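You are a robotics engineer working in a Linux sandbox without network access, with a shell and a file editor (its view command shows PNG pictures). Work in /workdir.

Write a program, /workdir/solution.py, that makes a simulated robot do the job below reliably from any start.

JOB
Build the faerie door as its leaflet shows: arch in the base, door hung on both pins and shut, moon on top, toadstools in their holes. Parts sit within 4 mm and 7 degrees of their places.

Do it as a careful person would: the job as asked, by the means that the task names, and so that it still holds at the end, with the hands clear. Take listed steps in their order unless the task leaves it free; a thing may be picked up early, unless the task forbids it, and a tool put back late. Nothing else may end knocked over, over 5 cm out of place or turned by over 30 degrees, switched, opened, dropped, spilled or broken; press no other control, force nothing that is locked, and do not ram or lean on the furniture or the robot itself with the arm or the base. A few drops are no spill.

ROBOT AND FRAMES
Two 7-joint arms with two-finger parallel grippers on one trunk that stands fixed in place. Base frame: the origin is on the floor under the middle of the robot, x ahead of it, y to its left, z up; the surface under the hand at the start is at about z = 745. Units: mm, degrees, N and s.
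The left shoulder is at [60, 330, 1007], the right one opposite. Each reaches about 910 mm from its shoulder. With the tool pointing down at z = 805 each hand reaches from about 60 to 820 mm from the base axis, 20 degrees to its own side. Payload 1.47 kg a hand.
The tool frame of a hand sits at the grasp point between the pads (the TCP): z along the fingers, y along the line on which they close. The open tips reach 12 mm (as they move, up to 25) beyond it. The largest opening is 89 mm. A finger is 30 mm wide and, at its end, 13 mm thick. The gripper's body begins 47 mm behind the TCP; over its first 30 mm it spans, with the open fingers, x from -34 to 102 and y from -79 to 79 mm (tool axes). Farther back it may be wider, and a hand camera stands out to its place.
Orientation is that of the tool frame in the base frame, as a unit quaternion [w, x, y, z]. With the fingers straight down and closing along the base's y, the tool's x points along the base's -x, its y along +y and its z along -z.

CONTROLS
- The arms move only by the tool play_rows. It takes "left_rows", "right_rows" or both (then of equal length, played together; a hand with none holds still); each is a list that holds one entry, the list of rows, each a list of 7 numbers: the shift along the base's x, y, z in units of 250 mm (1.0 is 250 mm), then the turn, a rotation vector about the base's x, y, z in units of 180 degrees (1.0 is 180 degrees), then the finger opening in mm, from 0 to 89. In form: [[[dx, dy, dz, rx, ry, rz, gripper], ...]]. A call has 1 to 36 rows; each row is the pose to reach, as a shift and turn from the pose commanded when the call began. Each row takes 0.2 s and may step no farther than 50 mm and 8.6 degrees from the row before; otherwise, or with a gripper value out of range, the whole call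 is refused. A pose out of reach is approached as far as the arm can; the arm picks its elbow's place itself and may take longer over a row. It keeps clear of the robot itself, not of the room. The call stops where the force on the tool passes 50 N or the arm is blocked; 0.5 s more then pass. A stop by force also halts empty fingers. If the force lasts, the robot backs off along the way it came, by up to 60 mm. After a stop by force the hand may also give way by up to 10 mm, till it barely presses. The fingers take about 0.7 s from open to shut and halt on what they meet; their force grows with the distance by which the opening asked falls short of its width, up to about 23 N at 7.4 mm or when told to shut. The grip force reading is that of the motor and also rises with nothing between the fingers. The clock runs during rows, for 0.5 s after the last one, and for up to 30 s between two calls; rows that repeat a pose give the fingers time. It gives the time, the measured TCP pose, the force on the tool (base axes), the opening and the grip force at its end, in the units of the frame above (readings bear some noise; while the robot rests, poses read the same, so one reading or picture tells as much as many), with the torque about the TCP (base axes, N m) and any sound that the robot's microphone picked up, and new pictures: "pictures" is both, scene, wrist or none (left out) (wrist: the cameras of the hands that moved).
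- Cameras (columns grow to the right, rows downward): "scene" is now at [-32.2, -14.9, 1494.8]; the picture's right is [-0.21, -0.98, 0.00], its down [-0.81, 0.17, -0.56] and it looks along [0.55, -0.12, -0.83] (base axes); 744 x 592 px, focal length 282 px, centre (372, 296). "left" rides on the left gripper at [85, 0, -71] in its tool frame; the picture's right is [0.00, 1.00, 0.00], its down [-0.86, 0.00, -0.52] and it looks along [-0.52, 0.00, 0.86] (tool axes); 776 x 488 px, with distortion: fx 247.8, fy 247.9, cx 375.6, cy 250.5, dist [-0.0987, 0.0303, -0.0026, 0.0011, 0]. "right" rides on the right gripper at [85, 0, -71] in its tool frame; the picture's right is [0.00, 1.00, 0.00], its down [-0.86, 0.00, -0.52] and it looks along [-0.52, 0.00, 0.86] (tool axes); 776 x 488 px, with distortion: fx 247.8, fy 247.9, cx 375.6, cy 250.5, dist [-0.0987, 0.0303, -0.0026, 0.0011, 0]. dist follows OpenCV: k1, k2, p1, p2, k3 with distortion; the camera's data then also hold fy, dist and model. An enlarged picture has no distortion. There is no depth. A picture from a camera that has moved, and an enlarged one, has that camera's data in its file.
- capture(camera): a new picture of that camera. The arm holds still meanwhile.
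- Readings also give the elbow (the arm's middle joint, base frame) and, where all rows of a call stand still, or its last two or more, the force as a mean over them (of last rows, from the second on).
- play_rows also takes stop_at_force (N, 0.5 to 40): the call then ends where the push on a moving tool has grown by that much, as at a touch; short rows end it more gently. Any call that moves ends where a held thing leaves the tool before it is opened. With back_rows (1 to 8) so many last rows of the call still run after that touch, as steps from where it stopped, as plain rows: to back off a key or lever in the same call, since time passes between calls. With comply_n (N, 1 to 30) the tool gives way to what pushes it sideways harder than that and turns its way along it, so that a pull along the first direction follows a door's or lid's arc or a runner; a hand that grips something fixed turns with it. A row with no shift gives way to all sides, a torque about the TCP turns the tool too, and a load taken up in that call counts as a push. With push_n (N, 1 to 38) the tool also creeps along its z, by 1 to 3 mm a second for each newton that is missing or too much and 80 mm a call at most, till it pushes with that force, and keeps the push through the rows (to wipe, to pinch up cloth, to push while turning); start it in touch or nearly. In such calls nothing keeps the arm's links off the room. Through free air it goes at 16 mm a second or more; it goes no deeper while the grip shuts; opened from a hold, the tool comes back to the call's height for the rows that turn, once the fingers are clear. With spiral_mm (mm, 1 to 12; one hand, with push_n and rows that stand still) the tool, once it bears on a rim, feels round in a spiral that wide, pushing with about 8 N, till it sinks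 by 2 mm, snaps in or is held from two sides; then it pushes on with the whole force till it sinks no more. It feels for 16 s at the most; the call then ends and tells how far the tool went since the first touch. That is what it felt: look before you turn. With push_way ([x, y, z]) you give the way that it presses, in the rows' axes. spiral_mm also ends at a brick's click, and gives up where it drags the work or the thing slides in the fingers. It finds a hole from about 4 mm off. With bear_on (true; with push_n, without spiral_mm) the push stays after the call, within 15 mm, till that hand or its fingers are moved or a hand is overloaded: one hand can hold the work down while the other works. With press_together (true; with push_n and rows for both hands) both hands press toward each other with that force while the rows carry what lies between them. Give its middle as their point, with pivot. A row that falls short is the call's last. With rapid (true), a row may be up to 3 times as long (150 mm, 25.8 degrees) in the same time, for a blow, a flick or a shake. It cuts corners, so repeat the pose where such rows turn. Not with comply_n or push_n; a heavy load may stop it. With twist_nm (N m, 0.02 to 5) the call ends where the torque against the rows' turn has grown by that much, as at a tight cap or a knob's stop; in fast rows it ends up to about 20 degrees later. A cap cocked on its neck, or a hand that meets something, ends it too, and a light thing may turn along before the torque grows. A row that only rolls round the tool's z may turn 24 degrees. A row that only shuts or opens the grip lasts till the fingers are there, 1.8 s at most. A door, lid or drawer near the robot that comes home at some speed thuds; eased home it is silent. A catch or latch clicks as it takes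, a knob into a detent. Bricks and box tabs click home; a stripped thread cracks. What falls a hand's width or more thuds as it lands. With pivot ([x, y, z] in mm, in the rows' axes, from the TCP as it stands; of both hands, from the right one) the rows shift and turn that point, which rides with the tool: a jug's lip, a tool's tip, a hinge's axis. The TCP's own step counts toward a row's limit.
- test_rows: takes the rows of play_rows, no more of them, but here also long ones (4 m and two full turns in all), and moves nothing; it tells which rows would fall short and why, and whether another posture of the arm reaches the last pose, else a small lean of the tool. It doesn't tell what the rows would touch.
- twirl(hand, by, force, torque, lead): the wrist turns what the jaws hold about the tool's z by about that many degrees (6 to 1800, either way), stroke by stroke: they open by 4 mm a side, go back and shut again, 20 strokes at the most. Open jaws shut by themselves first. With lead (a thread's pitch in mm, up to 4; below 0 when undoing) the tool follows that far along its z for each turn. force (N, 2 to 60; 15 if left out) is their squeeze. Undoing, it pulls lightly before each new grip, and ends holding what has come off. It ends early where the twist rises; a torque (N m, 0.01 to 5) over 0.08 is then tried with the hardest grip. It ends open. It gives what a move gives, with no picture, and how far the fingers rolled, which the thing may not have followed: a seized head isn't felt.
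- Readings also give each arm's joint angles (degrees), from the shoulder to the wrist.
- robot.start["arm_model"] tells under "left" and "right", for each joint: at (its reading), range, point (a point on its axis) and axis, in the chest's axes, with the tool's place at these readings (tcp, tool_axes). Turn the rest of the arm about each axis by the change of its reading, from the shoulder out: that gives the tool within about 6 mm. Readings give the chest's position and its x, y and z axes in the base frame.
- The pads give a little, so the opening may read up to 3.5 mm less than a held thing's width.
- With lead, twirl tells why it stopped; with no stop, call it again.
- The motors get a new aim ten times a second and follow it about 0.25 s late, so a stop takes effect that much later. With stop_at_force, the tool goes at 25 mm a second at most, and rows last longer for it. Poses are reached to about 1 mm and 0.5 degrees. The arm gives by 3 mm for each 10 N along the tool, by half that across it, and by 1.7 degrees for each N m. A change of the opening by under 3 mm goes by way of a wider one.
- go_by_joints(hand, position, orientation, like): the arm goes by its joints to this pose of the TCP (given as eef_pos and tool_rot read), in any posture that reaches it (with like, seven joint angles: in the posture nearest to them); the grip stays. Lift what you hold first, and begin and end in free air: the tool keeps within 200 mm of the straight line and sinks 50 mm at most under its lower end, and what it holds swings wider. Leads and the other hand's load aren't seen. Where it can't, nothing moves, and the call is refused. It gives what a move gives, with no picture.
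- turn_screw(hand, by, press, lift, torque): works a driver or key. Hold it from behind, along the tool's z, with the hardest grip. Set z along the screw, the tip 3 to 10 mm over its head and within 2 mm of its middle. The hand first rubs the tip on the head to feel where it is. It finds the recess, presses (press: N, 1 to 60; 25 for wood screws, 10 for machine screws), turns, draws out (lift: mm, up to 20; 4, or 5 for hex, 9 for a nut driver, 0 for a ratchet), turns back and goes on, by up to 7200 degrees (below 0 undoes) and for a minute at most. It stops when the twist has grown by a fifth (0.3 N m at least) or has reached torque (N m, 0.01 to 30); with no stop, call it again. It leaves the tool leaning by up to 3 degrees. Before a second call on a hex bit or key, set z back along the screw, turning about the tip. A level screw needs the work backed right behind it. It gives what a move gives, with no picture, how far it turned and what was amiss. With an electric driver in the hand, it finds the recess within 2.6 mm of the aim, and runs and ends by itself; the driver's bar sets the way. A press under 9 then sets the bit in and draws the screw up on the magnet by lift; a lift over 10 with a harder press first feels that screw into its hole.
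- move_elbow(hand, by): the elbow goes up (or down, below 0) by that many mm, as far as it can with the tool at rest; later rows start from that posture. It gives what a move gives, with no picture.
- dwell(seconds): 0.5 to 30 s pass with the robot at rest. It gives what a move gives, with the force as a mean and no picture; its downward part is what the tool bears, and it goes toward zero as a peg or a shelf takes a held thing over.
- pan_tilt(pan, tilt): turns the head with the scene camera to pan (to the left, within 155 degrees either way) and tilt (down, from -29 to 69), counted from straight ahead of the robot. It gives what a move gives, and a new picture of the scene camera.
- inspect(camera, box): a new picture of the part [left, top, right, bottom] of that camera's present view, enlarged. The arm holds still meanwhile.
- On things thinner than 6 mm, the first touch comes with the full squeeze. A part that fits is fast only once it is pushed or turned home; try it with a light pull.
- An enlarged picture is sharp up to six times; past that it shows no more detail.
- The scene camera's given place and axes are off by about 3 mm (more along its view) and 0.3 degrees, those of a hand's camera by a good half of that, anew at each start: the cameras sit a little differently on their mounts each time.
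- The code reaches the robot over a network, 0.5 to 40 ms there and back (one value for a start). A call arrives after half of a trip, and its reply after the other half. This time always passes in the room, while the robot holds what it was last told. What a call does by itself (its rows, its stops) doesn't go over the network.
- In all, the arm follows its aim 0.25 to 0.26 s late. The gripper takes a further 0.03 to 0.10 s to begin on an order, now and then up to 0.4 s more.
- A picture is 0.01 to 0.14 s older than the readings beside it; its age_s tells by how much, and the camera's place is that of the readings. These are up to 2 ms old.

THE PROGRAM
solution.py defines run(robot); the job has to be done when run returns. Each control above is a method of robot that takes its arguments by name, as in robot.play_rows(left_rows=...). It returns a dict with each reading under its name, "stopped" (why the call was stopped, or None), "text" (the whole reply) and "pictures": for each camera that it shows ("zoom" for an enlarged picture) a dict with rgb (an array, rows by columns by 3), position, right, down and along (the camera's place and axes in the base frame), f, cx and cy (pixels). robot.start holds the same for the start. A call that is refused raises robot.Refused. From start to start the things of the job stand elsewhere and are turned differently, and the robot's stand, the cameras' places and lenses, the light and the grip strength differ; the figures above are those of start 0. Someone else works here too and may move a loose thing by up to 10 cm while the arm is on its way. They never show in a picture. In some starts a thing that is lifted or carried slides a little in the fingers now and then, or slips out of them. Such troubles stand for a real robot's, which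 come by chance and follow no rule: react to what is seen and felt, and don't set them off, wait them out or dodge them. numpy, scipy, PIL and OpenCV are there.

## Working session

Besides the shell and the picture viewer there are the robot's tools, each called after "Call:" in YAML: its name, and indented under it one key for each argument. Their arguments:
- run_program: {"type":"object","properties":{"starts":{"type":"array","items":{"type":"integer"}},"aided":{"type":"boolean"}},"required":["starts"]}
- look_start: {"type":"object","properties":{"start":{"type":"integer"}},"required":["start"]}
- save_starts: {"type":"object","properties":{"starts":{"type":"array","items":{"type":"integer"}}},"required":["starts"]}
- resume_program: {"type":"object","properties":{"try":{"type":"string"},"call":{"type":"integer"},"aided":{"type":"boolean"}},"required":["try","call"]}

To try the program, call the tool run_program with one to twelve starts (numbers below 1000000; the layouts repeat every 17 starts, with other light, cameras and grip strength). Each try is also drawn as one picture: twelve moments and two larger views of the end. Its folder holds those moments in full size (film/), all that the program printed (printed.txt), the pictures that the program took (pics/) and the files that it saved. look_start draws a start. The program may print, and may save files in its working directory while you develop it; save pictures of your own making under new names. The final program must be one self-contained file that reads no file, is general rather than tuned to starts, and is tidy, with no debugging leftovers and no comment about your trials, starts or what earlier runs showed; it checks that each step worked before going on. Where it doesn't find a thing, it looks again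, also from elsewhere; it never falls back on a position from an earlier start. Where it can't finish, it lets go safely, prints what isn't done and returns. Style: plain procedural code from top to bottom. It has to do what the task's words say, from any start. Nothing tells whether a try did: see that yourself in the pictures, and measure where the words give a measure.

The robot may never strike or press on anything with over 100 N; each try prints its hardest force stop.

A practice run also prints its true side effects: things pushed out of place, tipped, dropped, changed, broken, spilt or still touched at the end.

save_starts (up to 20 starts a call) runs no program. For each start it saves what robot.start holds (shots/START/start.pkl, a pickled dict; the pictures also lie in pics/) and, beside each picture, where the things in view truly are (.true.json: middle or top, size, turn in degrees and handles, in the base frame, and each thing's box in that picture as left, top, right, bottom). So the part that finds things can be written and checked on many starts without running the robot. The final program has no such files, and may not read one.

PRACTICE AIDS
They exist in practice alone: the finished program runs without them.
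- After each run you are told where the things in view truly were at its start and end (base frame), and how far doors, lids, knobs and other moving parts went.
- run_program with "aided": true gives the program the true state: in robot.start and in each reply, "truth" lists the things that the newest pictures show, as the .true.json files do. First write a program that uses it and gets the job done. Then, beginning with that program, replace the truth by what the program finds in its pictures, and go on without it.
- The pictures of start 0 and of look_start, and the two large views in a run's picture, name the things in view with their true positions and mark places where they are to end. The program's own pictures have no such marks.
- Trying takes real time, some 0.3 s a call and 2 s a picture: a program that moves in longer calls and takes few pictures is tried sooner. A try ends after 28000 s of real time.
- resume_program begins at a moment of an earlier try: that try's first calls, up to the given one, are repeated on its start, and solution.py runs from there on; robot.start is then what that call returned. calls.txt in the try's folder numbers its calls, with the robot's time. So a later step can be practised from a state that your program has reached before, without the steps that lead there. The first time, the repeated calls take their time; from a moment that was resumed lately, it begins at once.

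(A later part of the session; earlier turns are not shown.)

```bash
cd /workdir; grep -v 'sure 0\.[012]' runs/063_start242/log.txt | grep -v 'plan_move\|measure' | awk '$1>=231 && $1<=385' | grep -v ' play ' | cut -c1-230; echo ------; awk '$1>=368 && $1<=383' runs/063_start242/log.txt | cut -c1-260
```

```text
231  537s   locate -> True
231  537s  fit_part -> True
231  537s  fit_part door 
231  537s   locate door 
235  545s   locate -> True
235  548s    locate moon 
239  556s    locate -> True
239  558s   next_move door -> [moon,left,grasp(0, 10, 180)c15<8.9,0.0,28.5 yaw0.0 z(-0.174,0.000,-0.98)>,goal(board<0.0,-60.1,17.2 yaw90.0 z(-0.000,-0.914,0.41)>)] (12.3s)
239  558s   take left moon grasp(0, 10, 180)c15<8.9,0.0,28.5 yaw0.0 z(-0.174,0.000,-0.98)> 
247  572s   put left goal(board<0.0,-60.1,17.2 yaw90.0 z(-0.000,-0.914,0.41)>) 
250  575s    hold moon #91 [0.5, 0.52] shift [-0.3 -0.3 -0.3] turn [ 0.2 -0.7 -0.7] [0.65, 0.65, 0.65] 
253  585s    line_up left goal(board<0.0,-60.1,17.2 yaw90.0 z(-0.000,-0.914,0.41)>) 
256  588s     hold moon #95 [0.56, 0.53] shift [-1.1 -0.   1.1] turn [ 0.  -1.4 -0.1] [0.74, 0.42, 0.73] 
257  591s    lower left goal(board<0.0,-60.1,17.2 yaw90.0 z(-0.000,-0.914,0.41)>) False 
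258  593s    lower -> True
258  593s    let_go left 
260  595s   locate door 
264  605s   locate -> True
264  606s    locate moon 
268  615s    locate -> True
268  616s   next_move door -> [moon,left,grasp(0, 50, 0)c17<11.6,0.0,28.5 yaw180.0 z(-0.766,0.000,-0.64)>,goal(board<0.1,-100.1,9.0 yaw120.0 z(0.000,0.000,1.00)>)] (10.8s)
268  616s   take left moon grasp(0, 50, 0)c17<11.6,0.0,28.5 yaw180.0 z(-0.766,0.000,-0.64)> 
276  626s   put left goal(board<0.1,-100.1,9.0 yaw120.0 z(0.000,0.000,1.00)>) 
277  626s    line_up left goal(board<0.1,-100.1,9.0 yaw120.0 z(0.000,0.000,1.00)>) 
280  629s     hold moon #104 [0.37, 0.6] shift [ 0.6 -0.5 -1.5] turn [-0.  -0.8 -0.3] [0.7, 0.26, 0.3, 0.42, 0.67] 
282  637s    lower left goal(board<0.1,-100.1,9.0 yaw120.0 z(0.000,0.000,1.00)>) False 
283  638s    lower -> True
283  638s    let_go left 
285  641s   locate door 
290  651s   locate -> True
290  653s    locate moon 
294  660s    locate -> True
294  661s   next_move door -> [moon,left,grasp(0, -10, 0)c13<-8.9,0.0,28.5 yaw180.0 z(0.174,0.000,-0.98)>,goal(board<-0.0,-60.0,17.2 yaw-90.0 z(-0.000,-0.914,0.41)>)] (10.5s)
294  661s   take left moon grasp(0, -10, 0)c13<-8.9,0.0,28.5 yaw180.0 z(0.174,0.000,-0.98)> 
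301  672s   put left goal(board<-0.0,-60.0,17.2 yaw-90.0 z(-0.000,-0.914,0.41)>) 
304  675s    hold moon #112 [0.36, 0.58] shift [-1.2 -0.3  0.9] turn [ 0.2 -0.2  0.4] [0.81, 0.49, 0.72, 0.79] 
308  697s    line_up left goal(board<-0.0,-60.0,17.2 yaw-90.0 z(-0.000,-0.914,0.41)>) 
311  699s     hold moon #116 [0.57, 0.52] shift [ 0.3 -0.1  2.5] turn [ 0.   3.4 -0.3] [0.81, 0.81, 0.81] 
316  704s     hold moon #119 [0.53, 0.52] shift [-0.1 -0.   0.1] turn [ 0.  -0.1 -0.1] [0.82, 0.83, 0.83] 
317  705s    lower left goal(board<-0.0,-60.0,17.2 yaw-90.0 z(-0.000,-0.914,0.41)>) False 
318  706s    lower -> True
318  706s    let_go left 
320  709s   locate door 
325  719s   locate -> True
325  720s    locate moon 
329  727s    locate -> True
329  728s   next_move door -> [moon,right,grasp(0, -10, 0)c13<-8.9,0.0,28.5 yaw180.0 z(0.174,0.000,-0.98)>,goal(board<-0.0,-99.8,9.0 yaw-90.0 z(0.000,0.000,1.00)>)] (9.1s)
329  728s   take right moon grasp(0, -10, 0)c13<-8.9,0.0,28.5 yaw180.0 z(0.174,0.000,-0.98)> 
341  746s   put right goal(board<-0.0,-99.8,9.0 yaw-90.0 z(0.000,0.000,1.00)>) 
342  747s    line_up right goal(board<-0.0,-99.8,9.0 yaw-90.0 z(0.000,0.000,1.00)>) 
345  749s     hold moon #128 [0.51, 0.47] shift [ 2.  -0.9 -1.8] turn [-0.2 -0.8 -0. ] [0.64, 0.64, 0.19, 0.31, 0.73] 
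350  758s     hold moon #131 [0.4, 0.61] shift [-1.5  0.  -0.4] turn [ 0.1 -1.1  0.3] [0.54, 0.54, 0.24, 0.55] 
353  762s    lower right goal(board<-0.0,-99.8,9.0 yaw-90.0 z(0.000,0.000,1.00)>) False 
354  763s    lower -> True
354  763s    let_go right 
356  765s   locate door 
363  774s   locate -> True
363  776s    locate moon 
367  782s    locate -> True
367  783s   next_move door -> [moon,left,grasp(0, 50, 180)c17<11.6,0.0,28.5 yaw0.0 z(-0.766,0.000,-0.64)>,goal(board<0.0,-85.1,17.2 yaw90.0 z(-0.000,-0.914,0.41)>)] (9.1s)
367  783s   take left moon grasp(0, 50, 180)c17<11.6,0.0,28.5 yaw0.0 z(-0.766,0.000,-0.64)> 
375  795s   put left goal(board<0.0,-85.1,17.2 yaw90.0 z(-0.000,-0.914,0.41)>) 
376  796s    line_up left goal(board<0.0,-85.1,17.2 yaw90.0 z(-0.000,-0.914,0.41)>) 
379  798s     hold moon #140 [0.44, 0.54] shift [-0.8 -0.2  0.3] turn [ 0.1 -2.5  0. ] [0.74, 0.35, 0.76, 0.29, 0.76] 
380  806s     HEARD heard: thud, thud
383  812s    lower left goal(board<0.0,-85.1,17.2 yaw90.0 z(-0.000,-0.914,0.41)>) False 
384  814s    lower -> True
384  814s    let_go left 
------
369  788s    play l 49 <314.9,50.9,817.1 yaw-178.7 z(0.765,0.014,-0.64)> e [-1.   0.6 -0.1] 0.4 F [0.4 0.5 0.3] w 28.3 q [ 52  -2  14 156 -89  45 -34]   
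370  789s    measure moon [#138] <370.0,51.5,752.9 yaw-178.9 z(0.002,0.002,1.00)> sure 0.86 moved [1.3 0. ] 
371  789s    play l 1 <323.8,50.7,810.6 yaw-178.7 z(0.765,0.014,-0.64)> e [ 0.9 -0.1  0.1] 0.5 F [ 1.2  0.2 -0.7] w 28.3 q [ 51   1  13 155 -93  45 -32]   
372  789s    play l 1 <323.8,50.7,810.6 yaw-178.7 z(0.765,0.014,-0.64)> e [ 0.  -0.1  0.3] 0.3 F [-0.6  0.1  0.2] w 28.3 q [ 51   1  13 155 -92  44 -33]   
373  791s    play l 12 <358.5,51.3,781.4 yaw-178.7 z(0.765,0.014,-0.64)> e [-0.2 -0.4  0.3] 0.1 F [0.5 0.  0.9] w 28.3 q [  48   10   10  150 -103   44  -26] 4  
374  793s    play l 6 <358.3,50.9,781.7 yaw-178.8 z(0.764,0.013,-0.65)> e [-0.2  0.3  0. ] 0.2 F [-1.6  1.8  3.5] w 13.9 q [  48   10   10  150 -103   44  -26]   
375  795s    play l 11 <358.1,51.2,806.7 yaw-178.8 z(0.765,0.015,-0.64)> e [ 0.9  0.1 -0.8] 0.3 F [-0.3  1.1  0.2] w 13.9 q [ 48   4  10 152 -99  42 -32]   
375  795s   put left goal(board<0.0,-85.1,17.2 yaw90.0 z(-0.000,-0.914,0.41)>) 
376  796s    measure board [#139] <468.6,52.8,743.8 yaw-89.8 z(-0.000,0.000,1.00)> sure 0.40 moved [0.3 0. ] 
376  796s    measure board [#139] <468.6,52.9,743.8 yaw-89.8 z(-0.000,0.000,1.00)> sure 0.39 moved [0.3 0. ] 
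376  796s    line_up left goal(board<0.0,-85.1,17.2 yaw90.0 z(-0.000,-0.914,0.41)>) 
379  798s     hold moon #140 [0.44, 0.54] shift [-0.8 -0.2  0.3] turn [ 0.1 -2.5  0. ] [0.74, 0.35, 0.76, 0.29, 0.76] 
380  806s     HEARD heard: thud, thud
381  811s     play l 60 <361.8,52.3,787.2 yaw0.2 z(0.318,-0.000,-0.95)> e [ 0.1 -0.2  0.4] 0.6 F [ 0.   0.  -0.1] w 13.9 q [ 39   5   4 149 -45  17  86] 5  
382  811s     play l 1 <361.8,52.3,787.2 yaw0.2 z(0.318,-0.000,-0.95)> e [-0.1  0.1 -0.8] 0.4 F [ 0.3  0.2 -0.6] w 13.9 q [ 39   5   3 149 -49  17  88] 5  
383  812s     play l 1 <361.8,52.3,787.2 yaw0.2 z(0.318,-0.000,-0.95)> e [ 0.2  0.1 -0.3] 0.3 F [-0.6 -0.2  0.7] w 13.9 q [ 39   5   4 149 -47  17  87] 5  
383  812s    lower left goal(board<0.0,-85.1,17.2 yaw90.0 z(-0.000,-0.914,0.41)>) False 
```

```bash
cd /workdir; cat dev/src/60_planning.py
```

```text
# ---------------------------------------------------------------- choosing grasps and places

# Ways to hold each part: the middle between the pads, the closing axis, the width, how far the tips best reach
# past the middle, how far the hand may lean about that axis from over the part's top, and a cost.
GRIPS = dict(arch=[((0, 0, 139), Y, 16, 24, 40, 0), ((45, 0, 65), X, 22, 9, 180, 10),
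                   ((-45, 0, 62), X, 22, 9, 180, 15)],
             door=[((0, 0, 98), Y, 6, 18, 40, 0), ((0, 0, 47), X, 74, 6, 180, 10)],
             moon=[((0, 0, 7), Y, 14, 4, 120, 0), ((0, 0, 22), Y, 11, 10, 180, 6), ((0, 0, 30), X, 40, 18, 180, 6)],
             red=[((0, 0, 62.7), X, 48, 16, 180, 0), ((0, 0, 34), X, 14, 8, 180, 15)],
             purple=[((0, 0, 48), X, 36, 16, 180, 0), ((0, 0, 22), X, 10.4, 7, 180, 15)])
# The turns from upright at which each part lies still, or sinks onto its side when let go.
LYING = dict(arch=[-90 * X, 86 * X], door=[-90 * X, 90 * X], moon=[-92 * X, 92 * X, 66 * Y, -66 * Y],
             red=[74 * X, 90 * X], purple=[74 * X, 90 * X])


@lru_cache(maxsize=None)
def grasps(name):
    """All tool poses in a part's frame that put enough of the pads on it."""
    found, skin = [], SHAPES[name]['skin']
    for grip, (middle, axis, width, best_depth, most_lean, cost) in enumerate(GRIPS[name]):
        side, tip = (skin[:, :3] - middle) @ axis, fingertip(width)
        touch = (abs(abs(side) - width / 2) < 0.8) & (np.sign(side) * (skin[:, 3:6] @ axis) > 0.8)
        leans, depths, variants = range(-most_lean, most_lean + 1, 10), range(best_depth, -7, -2), []
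        for lean, depth, aside in product(leans, depths, (0, -5, 5, -9, 9, -13, 13)):
            R = turn(axis, lean) @ np.array([np.cross(axis, -Z), axis, -Z]).T
            T = pose(middle + R @ (aside, 0, depth - tip), R)
            x, _, z = apply(inverse(T), skin[touch, :3]).T
            covered = ((abs(x) < 15) & (z < tip - 0.7) & (z > tip - 37)).sum()
            variants.append((T, covered, lean, 0.3 * (best_depth - depth + abs(aside))))
        most = max(covered for _, covered, _, _ in variants)
        for (T, covered, lean, penalty), spin in product(variants, (0, 180)):
            T = T @ pose(R=turn(Z, spin))
            hinges_unseen = name in ('arch', 'door') and T[0, 0] > 0.5
            if covered > (0.08 if name == 'door' and grip else 0.25) * most:
                found.append(dict(T=T, width=width, kind=(grip, lean, spin),
                                  cost=cost + penalty + 30 * (1 - covered / most) + 12 * hinges_unseen))
    return sorted(found, key=lambda grasp: grasp['cost'])


def hung(degrees):
    """The door on its pins and opened so far, in the arch's frame."""
    return pose(HINGE_ON_ARCH, turn(Z, -degrees)) @ pose(-HINGE_ON_DOOR)


def berth(host, seat, depth, aside=(0, 0, 0), cost=0):
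    """A part's seat in a host's frame. It is lowered by depth, after coming in from aside."""
    return dict(host=host, seat=seat, depth=depth, aside=np.array(aside, float), cost=cost)


def homes(name):
    """Where the leaflet has each part."""
    if name == 'arch':
        return [berth('base', pose((0, 32, 13.7)), 14.3)]
    if name == 'door':
        return [berth('arch', hung(a), 15.5, (0, -20, 0), 0.1 * abs(a - 70)) for a in range(50, 111, 10)]
    if name == 'moon':
        return [berth('arch', pose((0, 0, 153), turn(Z, spin)), 8.5) for spin in (0, 180)]
    hole = (68, -26, 13) if name == 'red' else (-73.9, -28, 13)
    return [berth('base', pose(hole, turn(Z, spin)), 15) for spin in range(0, 360, 20)]


def surroundings(name):
    """Points on all the things but this one."""
    return np.vstack([apply(WORLD[n], SHAPES[n]['points']) for n in things_beside(name)])


def openness(name, spots):
    """How far each of some level spots is from the other things that rise over it; tall things count as nearer."""
    taken = surroundings(name) - spots[0, 2] * Z
    taken = taken[taken[:, 2] > 3]
    return (np.linalg.norm(spots[:, None, :2] - taken[:, :2], axis=2) - 0.3 * taken[:, 2]).min(axis=1)


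def on_board(name, lean):
    """The roomiest spots on the board for a part that leans so, best with its top towards the robot.

    A part that can roll is also best kept far from the table's front edge.
    """
    R, spots = turn(lean), np.array(list(product(range(-170, 171, 34), range(-100, 101, 25), (9,))))
    middle, lowest = R @ SHAPES[name]['middle'], (SHAPES[name]['corners'] @ R.T)[:, 2].min()
    clear = openness(name, apply(WORLD['board'], spots)) + 0.3 * spots[:, 1] * ('round' in SHAPES[name])
    return [berth('board', pose(spots[i], turn(Z, spin)) @ pose((-middle[0], -middle[1], -lowest), R), 0,
                  cost=0.15 * (clear.max() - clear[i]) + 6 * (1 + (turn(Z, spin) @ R)[1, 2]))
            for i in np.argsort(-clear)[:10] for spin in range(0, 360, 30)]


def stands(name):
    """Where a part can stand upright, to be taken anew."""
    if name == 'moon':
        return on_board(name, 0 * X)
    spot = dict(arch=(-130, 70, 9), door=(-130, -40, 9), red=(100, -95.2, 9), purple=(170, -95.2, 9))[name]
    spins = range(0, 360, 20 if 'round' in SHAPES[name] else 180)
    return [berth('board', pose(spot, turn(Z, spin)), 12) for spin in spins]


def beds(name, T):
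    """Where a part can lie: a list of places for each way of lying, the least turn from T first."""
    leans = sorted(LYING[name], key=lambda lean: angle(turn(lean)[2], T[2, :3]))
    return [on_board(name, lean) for lean in leans]


def raised(goal, height, aside=0):
    """A part's pose at a height over the mouth of its seat."""
    return WORLD[goal['host']] @ shifted(goal['seat'], Z * (goal['depth'] + height) + aside * goal['aside'])


def freed(name, T):
    """Where a part is lifted to first: up, and the door also out from over the pins."""
    near_pins = (name == 'door' and 'arch' in WORLD
                 and np.linalg.norm(apply(T, HINGE_ON_DOOR) - apply(WORLD['arch'], HINGE_ON_ARCH)) < 25)
    return shifted(T, 25 * Z - (20 * WORLD['arch'][:3, 1] if near_pins else 0))


def clear_of(name, grasp):
    """The tool's pose in the part's frame when drawn back till the fingers are clear of it."""
    x, _, z = apply(inverse(grasp), SHAPES[name]['points']).T
    return grasp @ pose((0, 0, z[abs(x) < 25].min() - 45))


def opened(width):
    return min(89, width + 14)


def can_pass(hand, poses, opening, **options):
    """Whether the arm can pass through all the poses with room to spare."""
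    q = None
    for T in poses:
        q = posture(hand, T, q)
        if q is None or room(hand, T, q, opening, **options) < 0:
            return False
    return True


def fits_hand(name, grasp):
    """Whether nothing but the pads would touch the part."""
    points, width = apply(inverse(grasp['T']), SHAPES[name]['points']), grasp['width']
    return all(least_gap(hand_shape(round(opening)), pose((0, 0, -back)), points) > least
               for opening, back, least in ((width + 2, 0, 0.5), (opened(width), 0, 2), (opened(width), 20, 2)))


def can_take(hand, name, T, grasp, ignore=(), extra=0):
    at, clear, options = T @ grasp['T'], T @ clear_of(name, grasp['T']), dict(ignore=(name, *ignore), extra=extra)
    return (can_pass(hand, [at, between(at, clear, 0.4), clear], opened(grasp['width']), **options)
            and can_pass(hand, [at, shifted(at, 25 * Z), freed(name, T) @ grasp['T']], grasp['width'], **options))


def can_put(hand, name, grasp, goal, ignore=(), extra=0):
    seat, options = raised(goal, -goal['depth']), dict(load=(name, inverse(grasp['T'])), extra=extra)
    coming = [raised(goal, height, aside) @ grasp['T'] for height, aside in ((5, 0), (11, 0), (11, 1), (22, 1))]
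    return (can_take(hand, name, seat, grasp, ignore, extra)
            and can_pass(hand, [seat @ grasp['T']], grasp['width'], ignore=(name, goal['host'], *ignore), **options)
            and can_pass(hand, coming, grasp['width'], ignore=(name, *ignore), **options))


def lean_cost(tools):
    lean = np.degrees(np.arccos(np.clip(-tools[..., 2, 2], -1, 1)))
    return np.where(lean < 82, 0.3 * lean + 0.006 * lean ** 2, np.inf)


def stretch(hand, tools):
    """A cost for wrists very near the shoulder or far from it, above all where the arm would be nearly straight."""
    way, axis = tools[..., :3, 3] - shoulder(hand), tools[..., :3, 2]
    distance = np.hypot((way * axis).sum(axis=-1) - 247, np.linalg.norm(np.cross(way, axis), axis=-1) - 76)
    cost = 0.04 * abs(distance - np.clip(distance, 280, 480)) + 0.3 * np.maximum(distance - 590, 0)
    return np.where(distance > 660, np.inf, cost)


def lowest_tip(T, width):
    tips = [(x, y * (width / 2 + 6), fingertip(width) - z)
            for x, z in ((-16, 2.5), (-13.5, 0), (13.5, 0), (16, 2.5)) for y in (-1, 1)]
    return apply(T, tips)[:, 2].min()


def same_poses(name):
    """The poses in which a part would look just as it does."""
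    T = WORLD[name]
    if 'round' not in SHAPES[name]:
        return [T]
    level = unit(np.cross(Z, T[:3, 2]))
    T = pose(T[:3, 3], np.array([level, np.cross(T[:3, 2], level), T[:3, 2]]).T) if angle(T[:3, 2], Z) > 1 else T
    return [T @ pose(R=turn(Z, spin)) for spin in range(0, 180, 15)]


def candidate_moves(name, goals, tried):
    """The (hand, part's pose, grasp) choices that keep the tips off the ground, and each one's cost for each goal."""
    floor, seats = corners(name)[:, 2].min(), np.array([raised(goal, -goal['depth']) for goal in goals])
    mouth = seats[0, 2, 3] + goals[0]['depth'] if seats[0, 2, 2] > 0.9 else WORLD['board'][2, 3] + 9
    choices, costs = [], []
    for T in same_poses(name):
        kinds = []
        for grasp in grasps(name):
            at, there, width = T @ grasp['T'], seats @ grasp['T'], grasp['width']
            if (at[2, 2] > -0.3 or there[0, 2, 2] > -0.1 or kinds.count(grasp['kind']) > 1
                    or lowest_tip(at, width) < floor + 0.8 or lowest_tip(there[0], width) < mouth + 1.5):
                continue
            kinds.append(grasp['kind'])
            turning = np.degrees(np.arccos(np.clip((there[:, :3, :3] * at[:3, :3]).sum(axis=(1, 2)) / 2 - 0.5, -1, 1)))
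            cost = grasp['cost'] + lean_cost(at) + lean_cost(there) + 0.02 * turning + [goal['cost'] for goal in goals]
            for hand in HANDS:
                choices.append((hand, T, grasp))
                costs.append(cost + stretch(hand, at) + stretch(hand, there) + 2 * parked(hand)
                             + (0, 8, np.inf)[tried.count((name, hand, grasp['kind']))])
    return choices, np.reshape(costs, (-1, len(goals)))


def can_carry(hand, name, T, grasp, goal):
    """Whether there is a clear path for a part from T to over a goal."""
    start, end = freed(name, T) @ grasp['T'], raised(goal, 22, 1) @ grasp['T']
    q0, q1, lying = posture(hand, start), posture(hand, end), WORLD.pop(name)
    load = name, inverse(grasp['T'])
    path = q0 is not None and q1 is not None and route(hand, start, q0, end, q1, grasp['width'], load)
    WORLD[name] = lying
    return bool(path)


def plan_move(name, goals, tried, most=500, **options):
    """The easiest hand and grasp that take a part from where it is to one of the goals, or None."""
    choices, costs = candidate_moves(name, goals, tried)
    takes, puts, routes = {}, {}, 0
    for row, column in zip(*np.unravel_index(np.argsort(costs, axis=None), costs.shape)):
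        (hand, T, grasp), goal = choices[row], goals[column]
        ending = hand, id(grasp), column
        if costs[row, column] > most or len(takes) + len(puts) > 2000 or routes > 12:
            break
        if row not in takes and puts.get(ending, True):
            takes[row] = fits_hand(name, grasp) and can_take(hand, name, T, grasp, **options)
        if takes.get(row) and ending not in puts:
            puts[ending] = can_put(hand, name, grasp, goal, **options)
        if takes.get(row) and puts[ending]:
            routes += 1
            if can_carry(hand, name, T, grasp, goal):
                WORLD[name] = T
                takes[row] = way_to(hand, T @ clear_of(name, grasp['T']), opened(grasp['width']))
                if takes[row]:
                    return hand, grasp, goal
    return None


def first_plan(name, ways, tried):
    """The plan for the first of the (goals, options) ways that has one, or None."""
    return next(filter(None, (plan_move(name, goals, tried, **options) for goals, options in ways)), None)


def ways_home(name):
    return [(homes(name), options) for options in (dict(extra=6, most=30), dict(extra=2, most=45), {})]


def ways_to_stand(name):
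    return [] if standing(name) else [(stands(name), options) for options in (dict(extra=6, most=70), {})]


def ways_to_lie(name):
    return [(goals, options) for options in (dict(extra=3), {}, dict(ignore=('clutter',)))
            for goals in beds(name, WORLD[name])]


def slides(name, foot):
    """The level shifts that take a loose part freely to a more open place, and not towards the table's edge.

    Gives each with what it gains.
    """
    points, board, found = apply(WORLD[name], SHAPES[name]['points']) + 4 * Z, WORLD['board'][:3, 3], []

    def gap(shift):
        return min(least_gap(SHAPES[n], WORLD[n], points + shift, 1) for n in things_beside(name))

    least = gap(0) - 3
    for bearing in range(0, 360, 15):
        shifts = np.outer(range(0, 81, 10), turn(Z, bearing) @ X)
        worth = openness(name, foot + shifts) - 0.2 * np.linalg.norm(foot + shifts - board, axis=1)
        free = np.cumprod([gap(s) > least and s[0] > min(-1, board[0] - 110 - foot[0]) for s in shifts])
        best = np.argmax(np.where(free, worth, -np.inf)[2:]) + 2
        if free[best] and worth[best] > worth[0]:
            found.append((shifts[best], worth[best] - worth[0]))
    return found


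def shoves(name, earlier):
    """Ways to slide a loose part with the closed fingers: the hand, the tool's pose behind the part, and the shift.

    The more earlier shoves there were, the more the choice is left to chance.
    """
    points, others, fingers, options = apply(WORLD[name], SHAPES[name]['points']), surroundings(name), hand_shape(0), []
    foot = np.r_[apply(WORLD[name], SHAPES[name]['middle'])[:2], points[:, 2].min()]
    leans = [0 * X] + [lean * turn(Z, bearing) @ X for lean in (20, 40, 55) for bearing in range(0, 360, 45)]
    for (shift, gain), lean, spin in product(slides(name, foot), leans, range(0, 360, 90)):
        heading = turn(Z, np.degrees(np.arctan2(shift[1], shift[0])))
        T = pose(foot, turn(lean) @ heading @ turn(Z, spin) @ DOWN) @ pose((0, 0, -fingertip(0)))
        cost = lean_cost(T) + 6 * (spin % 180 == 0) - gain + RANDOM.uniform(0, 15 * earlier)
        rise = foot[2] - lowest_tip(T, 0)
        options += [(cost + abs(aside) + 0.4 * height, shifted(T, heading @ (0, aside, rise + height)), shift)
                    for aside, height in product((0, -12, 12), (2.5 + 2 * (earlier % 2), 12, 22, 31))]
    for _, behind, shift in sorted(options, key=lambda option: option[0]):
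        gap = least_gap(fingers, behind, points, 5)
        if gap > -1.5:
            continue
        while gap < 4.5:
            behind = shifted(behind, -max(5 - gap, 2) * unit(shift))
            gap = least_gap(fingers, behind, points, 5)
        if least_gap(fingers, behind, others, 1) < 1:
            continue
        sweep = line(behind, shifted(behind, shift + 5 * unit(shift)), 12)
        coming, going = ([T @ pose((0, 0, -back)) for back in (0, 30, 60)] for T in (behind, sweep[-1]))
        for hand in sorted(HANDS, key=lambda hand: stretch(hand, behind)):
            if can_pass(hand, coming, 0) and can_pass(hand, sweep + going, 0, ignore=(name,)):
                yield hand, behind, shift


def standing(name):
    """Whether a part is in its rack; the moon has none, and stands on the board."""
    if name != 'moon':
        return any(sits(name, WORLD[name], goal) for goal in stands(name))
    T = inverse(WORLD['board']) @ WORLD[name]
    return T[2, 2] > 0.99 and abs(T[2, 3] - 9) < 3


def neighbours(name):
    """The parts still to come that lie loose near a part or near its place, nearest first."""
    spots = np.array([apply(WORLD[name], SHAPES[name]['middle']), raised(homes(name)[0], 0)[:3, 3]])
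    later = [n for n in PARTS[PARTS.index(name) + 1:] if n in WORLD and not at_home(n)]
    distance = {n: np.linalg.norm((spots - apply(WORLD[n], SHAPES[n]['middle']))[:, :2], axis=1).min() for n in later}
    return sorted((n for n in later if distance[n] < 150), key=distance.get)


def hinders(other, name, tried):
    """Whether there would be a way to move a part if another one were not there."""
    place = WORLD.pop(other)
    plan = first_plan(name, ways_home(name)[-1:] + ways_to_stand(name)[-1:], tried)
    WORLD[other] = place
    return bool(plan)


def sits(name, T, goal):
    """Whether a part at T is in a goal's seat; beside it, the part would stand higher."""
    seat = raised(goal, -goal['depth'])
    x, y, z = (inverse(seat) @ T)[:3, 3]
    turned = angle(T[:3, 2], seat[:3, 2]) if 'round' in SHAPES[name] else apart(T, seat)[1]
    return np.hypot(x, y) < 5 and -4 < z < 2.8 and turned < 6.5


def on_pins(T):
    """Whether the door at T would be down on both pins."""
    rings = np.outer((22, 72), Z)
    misses = apply(T, HINGE_ON_DOOR + rings) - apply(WORLD['arch'], HINGE_ON_ARCH + rings)
    return np.linalg.norm(misses, axis=1).max() < 3.8


def door_angle():
    """How far the door stands open."""
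    door = inverse(WORLD['arch']) @ WORLD['door']
    return -np.degrees(np.arctan2(door[1, 0], door[0, 0]))


def at_home(name):
    if name not in WORLD or homes(name)[0]['host'] not in WORLD:
        return False
    return on_pins(WORLD[name]) if name == 'door' else any(sits(name, WORLD[name], goal) for goal in homes(name))
```

```bash
cd /workdir; cat dev/src/40_arms.py
```

```text
# ---------------------------------------------------------------- arms

HANDS = ('left', 'right')
DOWN = np.diag([-1.0, 1, -1])
# An idle hand waits here, out of the way and with its camera on the work.
PARKED = dict(left=pose((390, 400, 1170), turn(Z, -75) @ DOWN @ turn(Y, -38)),
              right=pose((370, -330, 1170), turn(Z, 55) @ DOWN @ turn(Y, -36)))
FREE_AIR = 340  # the height over the table from which a swing, which may sink on its way, meets nothing
LOWEST_JOINTS = np.array([-170, -110, -1, 42, -165, 14, -167])
HIGHEST_JOINTS = np.array([170, 110, 1, 163, 165, 160, 167])
# How near a hand may come to each thing.
MARGINS = dict(table=0.7, board=0.7, base=1, arch=1, door=2, moon=3, red=3, purple=3, leaflet=6, tray=7,
               clutter=0, wall=0, bounds=0, unknown=0)

STATE = {}  # the robot, and its newest readings
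GRIP = {}   # the opening last asked of each hand
HELD = {}   # for a hand that holds a part: its name, and its pose in the tool frame
WORLD = {}  # the pose of each thing and zone


class Setback(Exception):
    """A step did not go as planned."""


def command(control, **arguments):
    try:
        reply = getattr(STATE['robot'], control)(**arguments)
    except STATE['robot'].Refused as refusal:
        raise Setback(f'{control} was refused: {refusal}')
    STATE.update(reply)
    return reply


def tool(hand):
    w, x, y, z = STATE[hand + '_tool_rot']
    return pose(STATE[hand + '_eef_pos'], Rotation.from_quat([x, y, z, w]).as_matrix())


def joints(hand):
    return np.array(STATE[hand + '_joint angles'], float)


def other_hand(hand):
    return HANDS[hand == 'left']


def forward(hand, q):
    """The tool's pose, and a point on and the direction of each joint's axis."""
    model = STATE['arm_model'][hand]
    R, p = np.array(STATE['chest axes'], float).T, np.array(STATE['chest position'], float)
    points, axes = [], []
    for point, axis, change in zip(np.array(model['point']), np.array(model['axis']), q - model['at']):
        points.append(R @ point + p)
        axes.append(R @ axis)
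        R = R @ turn(axis, change)
        p = points[-1] - R @ point
    return pose(R @ model['tcp'] + p, R @ np.array(model['tool_axes']).T), np.array(points), np.array(axes)


def shoulder(hand):
    return STATE['chest position'] + np.array(STATE['arm_model'][hand]['point'][0]) @ STATE['chest axes']


def solve(hand, T, q):
    """Joint angles near q that bring the tool to T with the elbow upright, or None."""
    free = np.array([1, 1, 0, 1, 1, 1, 1])
    q = np.r_[q[0] + q[2], q[1] * np.cos(np.radians(q[2])), 0, q[3:]]
    for _ in range(20):
        now, points, axes = forward(hand, q)
        error = np.r_[(T[:3, 3] - now[:3, 3]) / 300, cv2.Rodrigues(T[:3, :3] @ now[:3, :3].T)[0].ravel()]
        if np.linalg.norm(error) < 0.003:
            return q
        J = np.r_[np.cross(axes, now[:3, 3] - points).T / 300, axes.T] * free
        step = J.T @ np.linalg.solve(J @ J.T + 0.002 * np.eye(6), error)
        q = q + np.degrees(step) * min(1, 0.5 / abs(step).max())
    return None


def posture(hand, T, near=None):
    """Like solve, but within the joints' ranges, or at least no farther out of them than near."""
    if near is None:
        _, points, axes = forward(hand, np.zeros(7))
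        x, y, _ = apply(T, (0, 0, -250)) - points[0]
        near = np.array([np.degrees(np.arctan2(y, x)) * axes[0, 2], 0, 0, 105, 0, 75, 0])
        now, _, axes = forward(hand, near)
        twist = now[:3, :3].T @ T[:3, :3]
        spin = np.degrees(np.arctan2(twist[1, 0] - twist[0, 1], twist[0, 0] + twist[1, 1])) * (axes[6] @ now[:3, 2])
        q = solve(hand, T, near + (0, 0, 0, 0, 0, 0, spin))
        q = q if q is None else (q + 180) % 360 - 180
    else:
        q = solve(hand, T, near)
    lowest, highest = np.minimum(LOWEST_JOINTS, near - 1), np.maximum(HIGHEST_JOINTS, near + 1)
    return q if q is not None and (q > lowest).all() and (q < highest).all() else None


def arm_balls(hand, q):
    """Centres and radii of balls that cover the forearm and wrist (eight), the foot and upper arm (three), the hand."""
    T, points, _ = forward(hand, q)
    forearm = [points[3] + share * (points[5] - points[3]) for share in np.linspace(0, 1, 6)]
    upper = [points[1] - 130 * Z, points[1], (points[1] + points[3]) / 2]
    wrist, gripper = apply(T, [(0, 0, -265), (0, 0, -200)]), apply(T, [(0, 0, -90), (75, 0, -90), (0, 0, -10)])
    radii = np.array([80, 75, 70, 65, 65, 65, 60, 55, 65, 80, 75, 95, 45, 65])
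    return np.array([*forearm, *wrist, *upper, *gripper]), radii


@lru_cache(maxsize=None)
def parked_balls(hand):
    return arm_balls(hand, posture(hand, PARKED[hand]))


def arms_gap(balls, radii, theirs, their_radii):
    """The room between two arms. The robot lets no wrist come close to the other shoulder."""
    gap = np.linalg.norm(balls[:, None] - theirs, axis=2) - radii[:, None] - their_radii
    gap[4:8, 8:11] -= 40
    return gap.min()


def room(hand, T, q, opening, load=None, ignore=(), extra=0):
    """How many mm the arm, the hand and its load have to spare, up to 25. Loose parts get an extra margin."""
    fingers, (balls, radii) = hand_shape(round(opening)), arm_balls(hand, q)
    spare = arms_gap(balls, radii, *parked_balls(other_hand(hand)))
    own = apply(T, fingers['points'])
    carried = apply(T @ load[1], SHAPES[load[0]]['points']) if load else np.zeros((0, 3))
    for name, place in WORLD.items():
        shape = SHAPES[name]
        if name in ignore or spare < 0:
            continue
        gap = min(least_gap(shape, place, carried), (gaps(shape, apply(inverse(place), balls[:8])) - radii[:8]).min())
        if shape['radius'] < 100:
            gap = min(gap, least_gap(fingers, T, apply(place, shape['points'])))
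        else:
            gap = min(gap, least_gap(shape, place, own))
        spare = min(spare, gap - MARGINS[name] - extra * (name in ('moon', 'red', 'purple')))
    return min(spare, 25.0)


def line(A, B, step=25.0, degrees=7.0):
    distance, turned = apart(A, B)
    count = int(max(distance / step, turned / degrees)) + 1
    return [between(A, B, (i + 1) / count) for i in range(count)]


def walk(trip, poses, q, wanted):
    """Tries out poses for a (hand, opening, load) trip.

    Gives the last one as a stop, with its posture and room to spare; or None where there is less room than wanted.
    """
    hand, opening, load = trip
    for T in poses:
        before, q = q, posture(hand, T, q)
        if q is None or abs(q - before).max() > 30:
            return None
        spare = room(hand, T, q, opening, load)
        if spare < wanted(T):
            return None
    return dict(T=T, q=q, spare=spare)


def tops(trip, foot, enough):
    """A stop, and the stops that the hand can rise to from it."""
    found = [dict(foot, cost=0)]
    for inward in (0, 0.5):
        way, top = Z + inward * unit((shoulder(trip[0]) - foot['T'][:3, 3]) * (1, 1, 0)), foot
        for rise in (30, 65, 110, 160, 220, 290):
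            poses = line(top['T'], shifted(foot['T'], rise * way))
            top = walk(trip, poses, top['q'], lambda T: min(foot['spare'] - 1.5, enough))
            if top is None or top['T'][2, 3] > 1200:
                break
            found.append(dict(top, cost=rise * (1 + inward)))
    return found


def straight_path(trip, a, b):
    """The straight way between two stops, or None if it is too narrow."""
    def wanted(T):
        return min([16] + [stop['spare'] - 1.5 + 0.15 * np.linalg.norm((T - stop['T'])[:3, 3]) for stop in (a, b)])
    count = int(max(apart(a['T'], b['T'])[0] / 25, abs(b['q'] - a['q']).sum() / 7)) + 1
    qs = np.linspace(a['q'], b['q'], count + 1)[1:]
    points = np.linspace(a['T'][:3, 3], b['T'][:3, 3], count + 1)[1:]
    poses = [pose(p, forward(trip[0], q)[0][:3, :3]) for p, q in zip(points[:-1], qs)] + [b['T']]
    likely = all(walk(trip, [poses[i]], qs[i], wanted) for i in {count // 2, count // 4, 3 * count // 4})
    return poses if likely and walk(trip, poses, a['q'], wanted) else None


def path_over(trip, first, last, enough=6):
    """A low path with enough room to spare between two stops: up, across and down. None if there is none."""
    direct = min(first['spare'], last['spare']) > 6 and straight_path(trip, first, last)
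    if direct:
        return direct
    pairs = product(tops(trip, first, enough), tops(trip, last, enough))
    for a, b in sorted(pairs, key=lambda pair: sum(top['cost'] - 12 * min(top['spare'], 16) for top in pair)):
        poses = straight_path(trip, a, b)
        if poses:
            return line(first['T'], a['T'], 18) + [a['T']] + poses + [b['T']] + line(b['T'], last['T'], 14)
    return None


def path_around(trip, first, last):
    """A path round things that keeps the load low and away from the table's edges. None if there is none."""
    hand, opening, (name, hold) = trip

    def underside(T):
        points = apply(T @ hold, SHAPES[name]['corners']) - WORLD['board'][:3, 3]
        return np.r_[points[:, :2].mean(axis=0), points[:, 2].min()]

    starts, ends = tops(trip, first, 6), tops(trip, last, 6)
    stops = [dict(stop, turned=0) for stop in starts] + [dict(stop, turned=1) for stop in ends]
    for turned in (0, 0.5, 1):
        q = first['q'] + turned * (last['q'] - first['q'])
        T = forward(hand, q)[0]
        shifts = list(product(range(-150, 301, 50), range(-350, 351, 50), (42, 62, 105))) - underside(T)
        stops += [dict(T=shifted(T, shift), q=q, turned=turned) for shift in shifts]
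    spots, turns = np.array([underside(stop['T']) for stop in stops]), np.array([stop['turned'] for stop in stops])
    risks = (20 + spots[:, 2]) * (1 + (((spots[:, :2] - (60, 0)) / (170, 300)) ** 2).sum(axis=1))
    turning, goal = 0.5 * apart(first['T'], last['T'])[1], len(starts)

    def costs(i):
        return (np.linalg.norm(spots - spots[i], axis=1) + turning * abs(turns - turns[i])) * (risks + risks[i]) / 2

    rest = costs(goal)
    queue, paths = sorted((cost + rest[i], cost, i, -1) for i, cost in enumerate(costs(0)[:goal])), {}
    while queue and len(paths) < 400:
        _, cost, i, before = heappop(queue)
        stop = stops[i]
        if 'spare' not in stop:
            q = posture(hand, stop['T'], stop['q'])
            spare = -1 if q is None else room(hand, stop['T'], q, opening, (name, hold))
            stop.update(q=q, spare=spare if spare >= 16 else -1)
        if i in paths or stop['spare'] < 0:
            continue
        poses = line(first['T'], stop['T'], 18) if before < 0 else straight_path(trip, stops[before], stop)
        if poses:
            paths[i], onward = paths.get(before, []) + poses, cost + costs(i)
            if goal <= i < goal + len(ends):
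                return paths[i] + line(stop['T'], last['T'], 14)
            for near in np.flatnonzero(np.linalg.norm(spots - spots[i], axis=1) < 90):
                heappush(queue, (onward[near] + rest[near], onward[near], near, i))
    return None


def route(hand, start, q0, end, q1, opening, load=None, way=path_over, **options):
    first, last = (dict(T=T, q=q, spare=room(hand, T, q, opening, load)) for T, q in ((start, q0), (end, q1)))
    return way((hand, opening, load), first, last, **options)


def play(hand, poses, opening=None, **options):
    """Moves through the poses. Gives why it stopped early, or None."""
    GRIP[hand] = GRIP[hand] if opening is None else float(opening)
    for first in range(0, len(poses), 36):
        start = tool(hand)
        rows, last = [], start
        for T in poses[first:first + 36]:
            last = line(last, T, 48, 8.4)[0]
            rows.append([*((last[:3, 3] - start[:3, 3]) / 250).tolist(),
                         *(turn_vector(last[:3, :3] @ start[:3, :3].T) / 180).tolist(), GRIP[hand]])
        reply = command('play_rows', **{hand + '_rows': [rows]}, **options)
        empty = 'left the tool' in str(reply['stopped']) or reply[hand + '_grip_width'] < 2
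        if hand in HELD and GRIP[hand] == 0 and empty:
            raise Setback(f'the {HELD.pop(hand)[0]} left the fingers')
        if reply['stopped']:
            return reply['stopped']
    return None


def follow(hand, poses, opening=None):
    stopped = play(hand, poses + 3 * poses[-1:], opening)
    distance, turned = apart(tool(hand), poses[-1])
    if stopped or distance > 8 or turned > 4:
        raise Setback(f'the {hand} arm did not get there ({stopped})')


def settle(hand, T, **options):
    """A short straight move, corrected till the tool reads T as nearly as the joints allow."""
    for _ in range(3):
        stopped = play(hand, line(tool(hand), T, 4 if options else 12, 3), **options)
        distance, turned = apart(tool(hand), T)
        if stopped or (distance < 0.8 and turned < 0.5):
            return stopped
    return None


def feel(hand, T, step, force):
    """Goes straight to T in short steps, but no farther than a touch. Gives whether it touched."""
    return bool(play(hand, line(tool(hand), T, step, 2), stop_at_force=force))


def carry(hand, poses):
    """Follows a path by touch, as a load may slide in the fingers and meet something; then it backs off a little."""
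    path = [tool(hand)] + poses
    if play(hand, poses, stop_at_force=3):
        passed = path[:max(1, np.argmin([sum(apart(tool(hand), T)) for T in path]))]
        back = next((T for T in passed[::-1] if sum(apart(tool(hand), T)) > 15), path[0])
        follow(hand, line(tool(hand), back, 6, 3))
    else:
        follow(hand, poses[-1:])


def swing(hand, T):
    """Goes to T by the joints, with the elbow upright. For free air only."""
    x, y, z, w = Rotation.from_matrix(T[:3, :3]).as_quat().tolist()
    like = posture(hand, T)
    command('go_by_joints', hand=hand, position=T[:3, 3].tolist(), orientation=[w, x, y, z],
            like=(joints(hand) if like is None else like).tolist())


def parked(hand):
    return max(apart(tool(hand), PARKED[hand])) < 10


def over_table(hand, R):
    """A pose in free air from which the hand sets out for the work."""
    return pose((440, 110 if hand == 'left' else -110, WORLD['table'][2, 3] + FREE_AIR), R)


def way_to(hand, T, opening):
    """How the hand and its load get to T: the pose to swing out to if it is parked, and the path on; or None."""
    q1, load, start = posture(hand, T), HELD.get(hand), tool(hand)
    if q1 is None:
        return None
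    if parked(hand):
        q0 = np.r_[posture(hand, over_table(hand, DOWN))[:6], q1[6]]
        start = forward(hand, q0)[0]
    else:
        q0 = solve(hand, start, joints(hand))
    ends, width = (start, joints(hand) if q0 is None else q0, T, q1), STATE[hand + '_grip_width'] if load else opening
    rolls = load and 'round' in SHAPES[load[0]]  # it would roll far after a fall
    poses = ((rolls and route(hand, *ends, width, load, path_around)) or route(hand, *ends, width, load)
             or (load and route(hand, *ends, width, load, enough=0)))
    return poses and (start, poses)


def travel(hand, T, opening=89):
    """Takes the hand and its load to T, with the other arm out of the way. Gives whether there was a clear path."""
    way = way_to(hand, T, opening)
    if way:
        park(other_hand(hand))
        if parked(hand):
            swing(hand, way[0])
        if hand in HELD:
            carry(hand, way[1])
        else:
            follow(hand, way[1], opening)
        sag = forward(hand, posture(hand, T))[1][3, 2] - forward(hand, joints(hand))[1][3, 2]
        if sag > 35 and apart(tool(hand), T)[0] < 10:
            command('move_elbow', hand=hand, by=float(sag))
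    return bool(way)


def go_up(hand):
    """Draws the hand back and takes it up into free air.

    It goes aside, best towards its shoulder, only where it would not reach or would meet the other arm.
    """
    height, theirs = WORLD['table'][2, 3] + FREE_AIR, arm_balls(other_hand(hand), joints(other_hand(hand)))
    inward = unit((shoulder(hand) - tool(hand)[:3, 3]) * (1, 1, 0))
    asides = [0 * X] + [mm * turn(Z, bearing) @ inward for mm in (10, 20, 40) for bearing in (0, 45, -45, 90, -90)]

    def strain(step):
        q = solve(hand, step, joints(hand))
        if q is None:
            return np.linalg.norm(step[:3, 3] - shoulder(hand))
        return max(0, 40 - q[3], -arms_gap(*arm_balls(hand, q), *theirs))

    for first in (-30 * tool(hand)[:3, 2], 10 * (Z + inward), 30 * inward):  # a row out of reach ends the call
        if tool(hand)[2, 3] < height - 15:
            path = line(tool(hand), shifted(tool(hand), first), 8)
            while path[-1][2, 3] < height - 5:
                path.append(min((shifted(path[-1], 20 * Z + aside) for aside in asides), key=strain))
            play(hand, path)


def park(hand):
    if not parked(hand):
        go_up(hand)
        swing(hand, PARKED[hand])
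```

```bash
cd /workdir; grep -v 'sure 0\.[012]' runs/063_start242/log.txt | grep -v 'plan_move\|measure' | awk '$1>=385' | grep  'take\|!!\|shove\|HEARD\|lower ->' | cut -c1-200; echo ------; awk '$1>=120 && $1<=128' runs/063_start242/log.txt | cut -c1-260 | grep -v plan_move
```

```text
394  834s   take left moon grasp(0, 40, 180)c20<12.0,0.0,29.1 yaw0.0 z(-0.643,0.000,-0.77)> 
415  867s    lower -> True
425  886s   take left moon grasp(0, 0, 0)c11<-9.0,0.0,27.7 yaw180.0 z(0.000,0.000,-1.00)> 
435  904s    !! put the moon left the fingers
440  915s   shove door 0 
454  945s   take right door grasp(1, -90, 0)c18<0.0,11.0,47.0 yaw90.0 z(0.000,-1.000,-0.00)> 
475  969s    lower -> True
481  980s   take right door grasp(1, -50, 0)c28<0.0,13.2,51.6 yaw90.0 z(0.000,-0.766,-0.64)> 
490  992s    !! take the fingers did not close on the door
495 1004s   take right door grasp(1, -50, 180)c25<0.0,11.7,50.3 yaw-90.0 z(0.000,-0.766,-0.64)> 
502 1012s    !! take the fingers did not close on the door
507 1023s   take right door grasp(1, -40, 0)c30<0.0,14.0,49.7 yaw90.0 z(0.000,-0.643,-0.77)> 
517 1036s    !! take the fingers did not close on the door
522 1048s   take left door grasp(1, -50, 0)c28<0.0,13.2,51.6 yaw90.0 z(0.000,-0.766,-0.64)> 
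532 1062s    !! take the fingers did not close on the door
538 1075s   take left door grasp(1, -40, 0)c30<0.0,14.0,49.7 yaw90.0 z(0.000,-0.643,-0.77)> 
547 1087s    !! take the fingers did not close on the door
552 1101s   take right door grasp(1, -50, 180)c28<0.0,13.2,51.6 yaw-90.0 z(0.000,-0.766,-0.64)> 
564 1116s    !! take the fingers did not close on the door
569 1126s   take right door grasp(1, -50, 0)c25<0.0,11.7,50.3 yaw90.0 z(0.000,-0.766,-0.64)> 
579 1138s    !! take the fingers did not close on the door
584 1152s   take right door grasp(1, -40, 0)c30<0.0,14.0,49.7 yaw90.0 z(0.000,-0.643,-0.77)> 
596 1170s    !! take the door left the fingers
617 1219s   take left moon grasp(0, -40, 0)c21<-12.0,0.0,29.1 yaw180.0 z(0.643,0.000,-0.77)> 
638 1253s    lower -> True
644 1264s   take left door grasp(1, -50, 0)c28<0.0,13.2,51.6 yaw90.0 z(0.000,-0.766,-0.64)> 
658 1284s    HEARD heard: thud
658 1284s    !! put the door left the fingers
675 1321s   take left door grasp(1, -40, 0)c30<0.0,14.0,49.7 yaw90.0 z(0.000,-0.643,-0.77)> 
702 1364s    lower -> True
708 1375s   take left door grasp(0, 0, 0)c4<0.0,0.0,104.4 yaw180.0 z(0.000,0.000,-1.00)> 
738 1426s    lower -> True
757 1466s   take left moon grasp(2, 0, 0)c6<0.0,0.0,35.6 yaw90.0 z(0.000,0.000,-1.00)> 
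781 1506s    lower -> True
798 1535s   take right red grasp(0, 0, 180)c0<0.0,0.0,69.3 yaw-90.0 z(0.000,0.000,-1.00)> 
823 1566s    lower -> True
------
120  286s     measure door [#42,#43] <427.1,183.8,752.1 yaw-89.6 z(0.003,-0.004,1.00)> sure 0.67 moved [1.1 1.3] 
120  286s     measure door [#42,#43] <427.0,183.6,752.0 yaw90.5 z(0.003,-0.002,1.00)> sure 0.46 moved [0.9 1.3] 
120  286s    locate -> True
120  295s   next_move arch -> [door,left,grasp(1, -50, 0)c25<0.0,11.7,50.3 yaw90.0 z(0.000,-0.766,-0.64)>,goal(board<-181.9,-74.4,22.0 yaw60.0 z(0.866,-0.500,0.00)>)] (21.3s)
120  295s   take left door grasp(1, -50, 0)c25<0.0,11.7,50.3 yaw90.0 z(0.000,-0.766,-0.64)> 
121  301s    play l 26 <480.6,183.8,837.2 yaw0.7 z(-0.768,-0.003,-0.64)> e [ 0.3 -0.1 -0.7] 0.5 F [-0.5  0.3 -0.2] w 88.7 q [  7  47   8  76   6 106  16]   
122  303s    measure door [#44] <427.0,184.0,752.1 yaw-89.4 z(0.003,-0.004,1.00)> sure 0.60 moved [0.3 0.1] 
123  303s    play l 1 <472.9,184.1,830.8 yaw0.8 z(-0.768,-0.005,-0.64)> e [-1.2 -0.6  0. ] 0.3 F [ 0.3 -0.1 -0.3] w 88.1 q [  7  45   8  80   6 104  15]   
124  304s    play l 1 <472.9,184.1,830.8 yaw0.8 z(-0.768,-0.005,-0.64)> e [0.6 0.4 0.2] 0.4 F [ 0.1 -0.7 -0.4] w 88.1 q [  7  45   9  80   6 104  15]   
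125  306s    play l 12 <438.8,183.9,802.4 yaw0.8 z(-0.768,-0.005,-0.64)> e [3.6 0.9 3.8] 0.3 F [0.1 0.2 0.3] w 88.1 q [ 7 42  9 91  7 97 14] 4 ose now lies on the row's line, as far along as the tool got 
126  306s    play l 1 <443.2,184.8,806.8 yaw0.7 z(-0.769,-0.011,-0.64)> e [ 0.6 -1.1 -0.7] 0.0 F [-0.5  0.4  0.5] w 89.0 q [ 7 42  9 90  7 97 15]   
127  307s    play l 6 <443.8,183.7,806.1 yaw0.7 z(-0.769,-0.011,-0.64)> e [0.  0.1 0. ] 0.0 F [ 0.5 -0.6 -0.1] w 89.0 q [ 7 42  9 90  7 97 15]   
128  308s    play l 10 <480.6,184.2,837.2 yaw0.8 z(-0.768,-0.005,-0.64)> e [-1.   0.4 -0.3] 0.4 F [0.  0.3 0. ] w 89.0 q [  7  46   8  77   6 106  15]   
128  308s    !! take the fingers did not close on the door
128  308s   recover 
```

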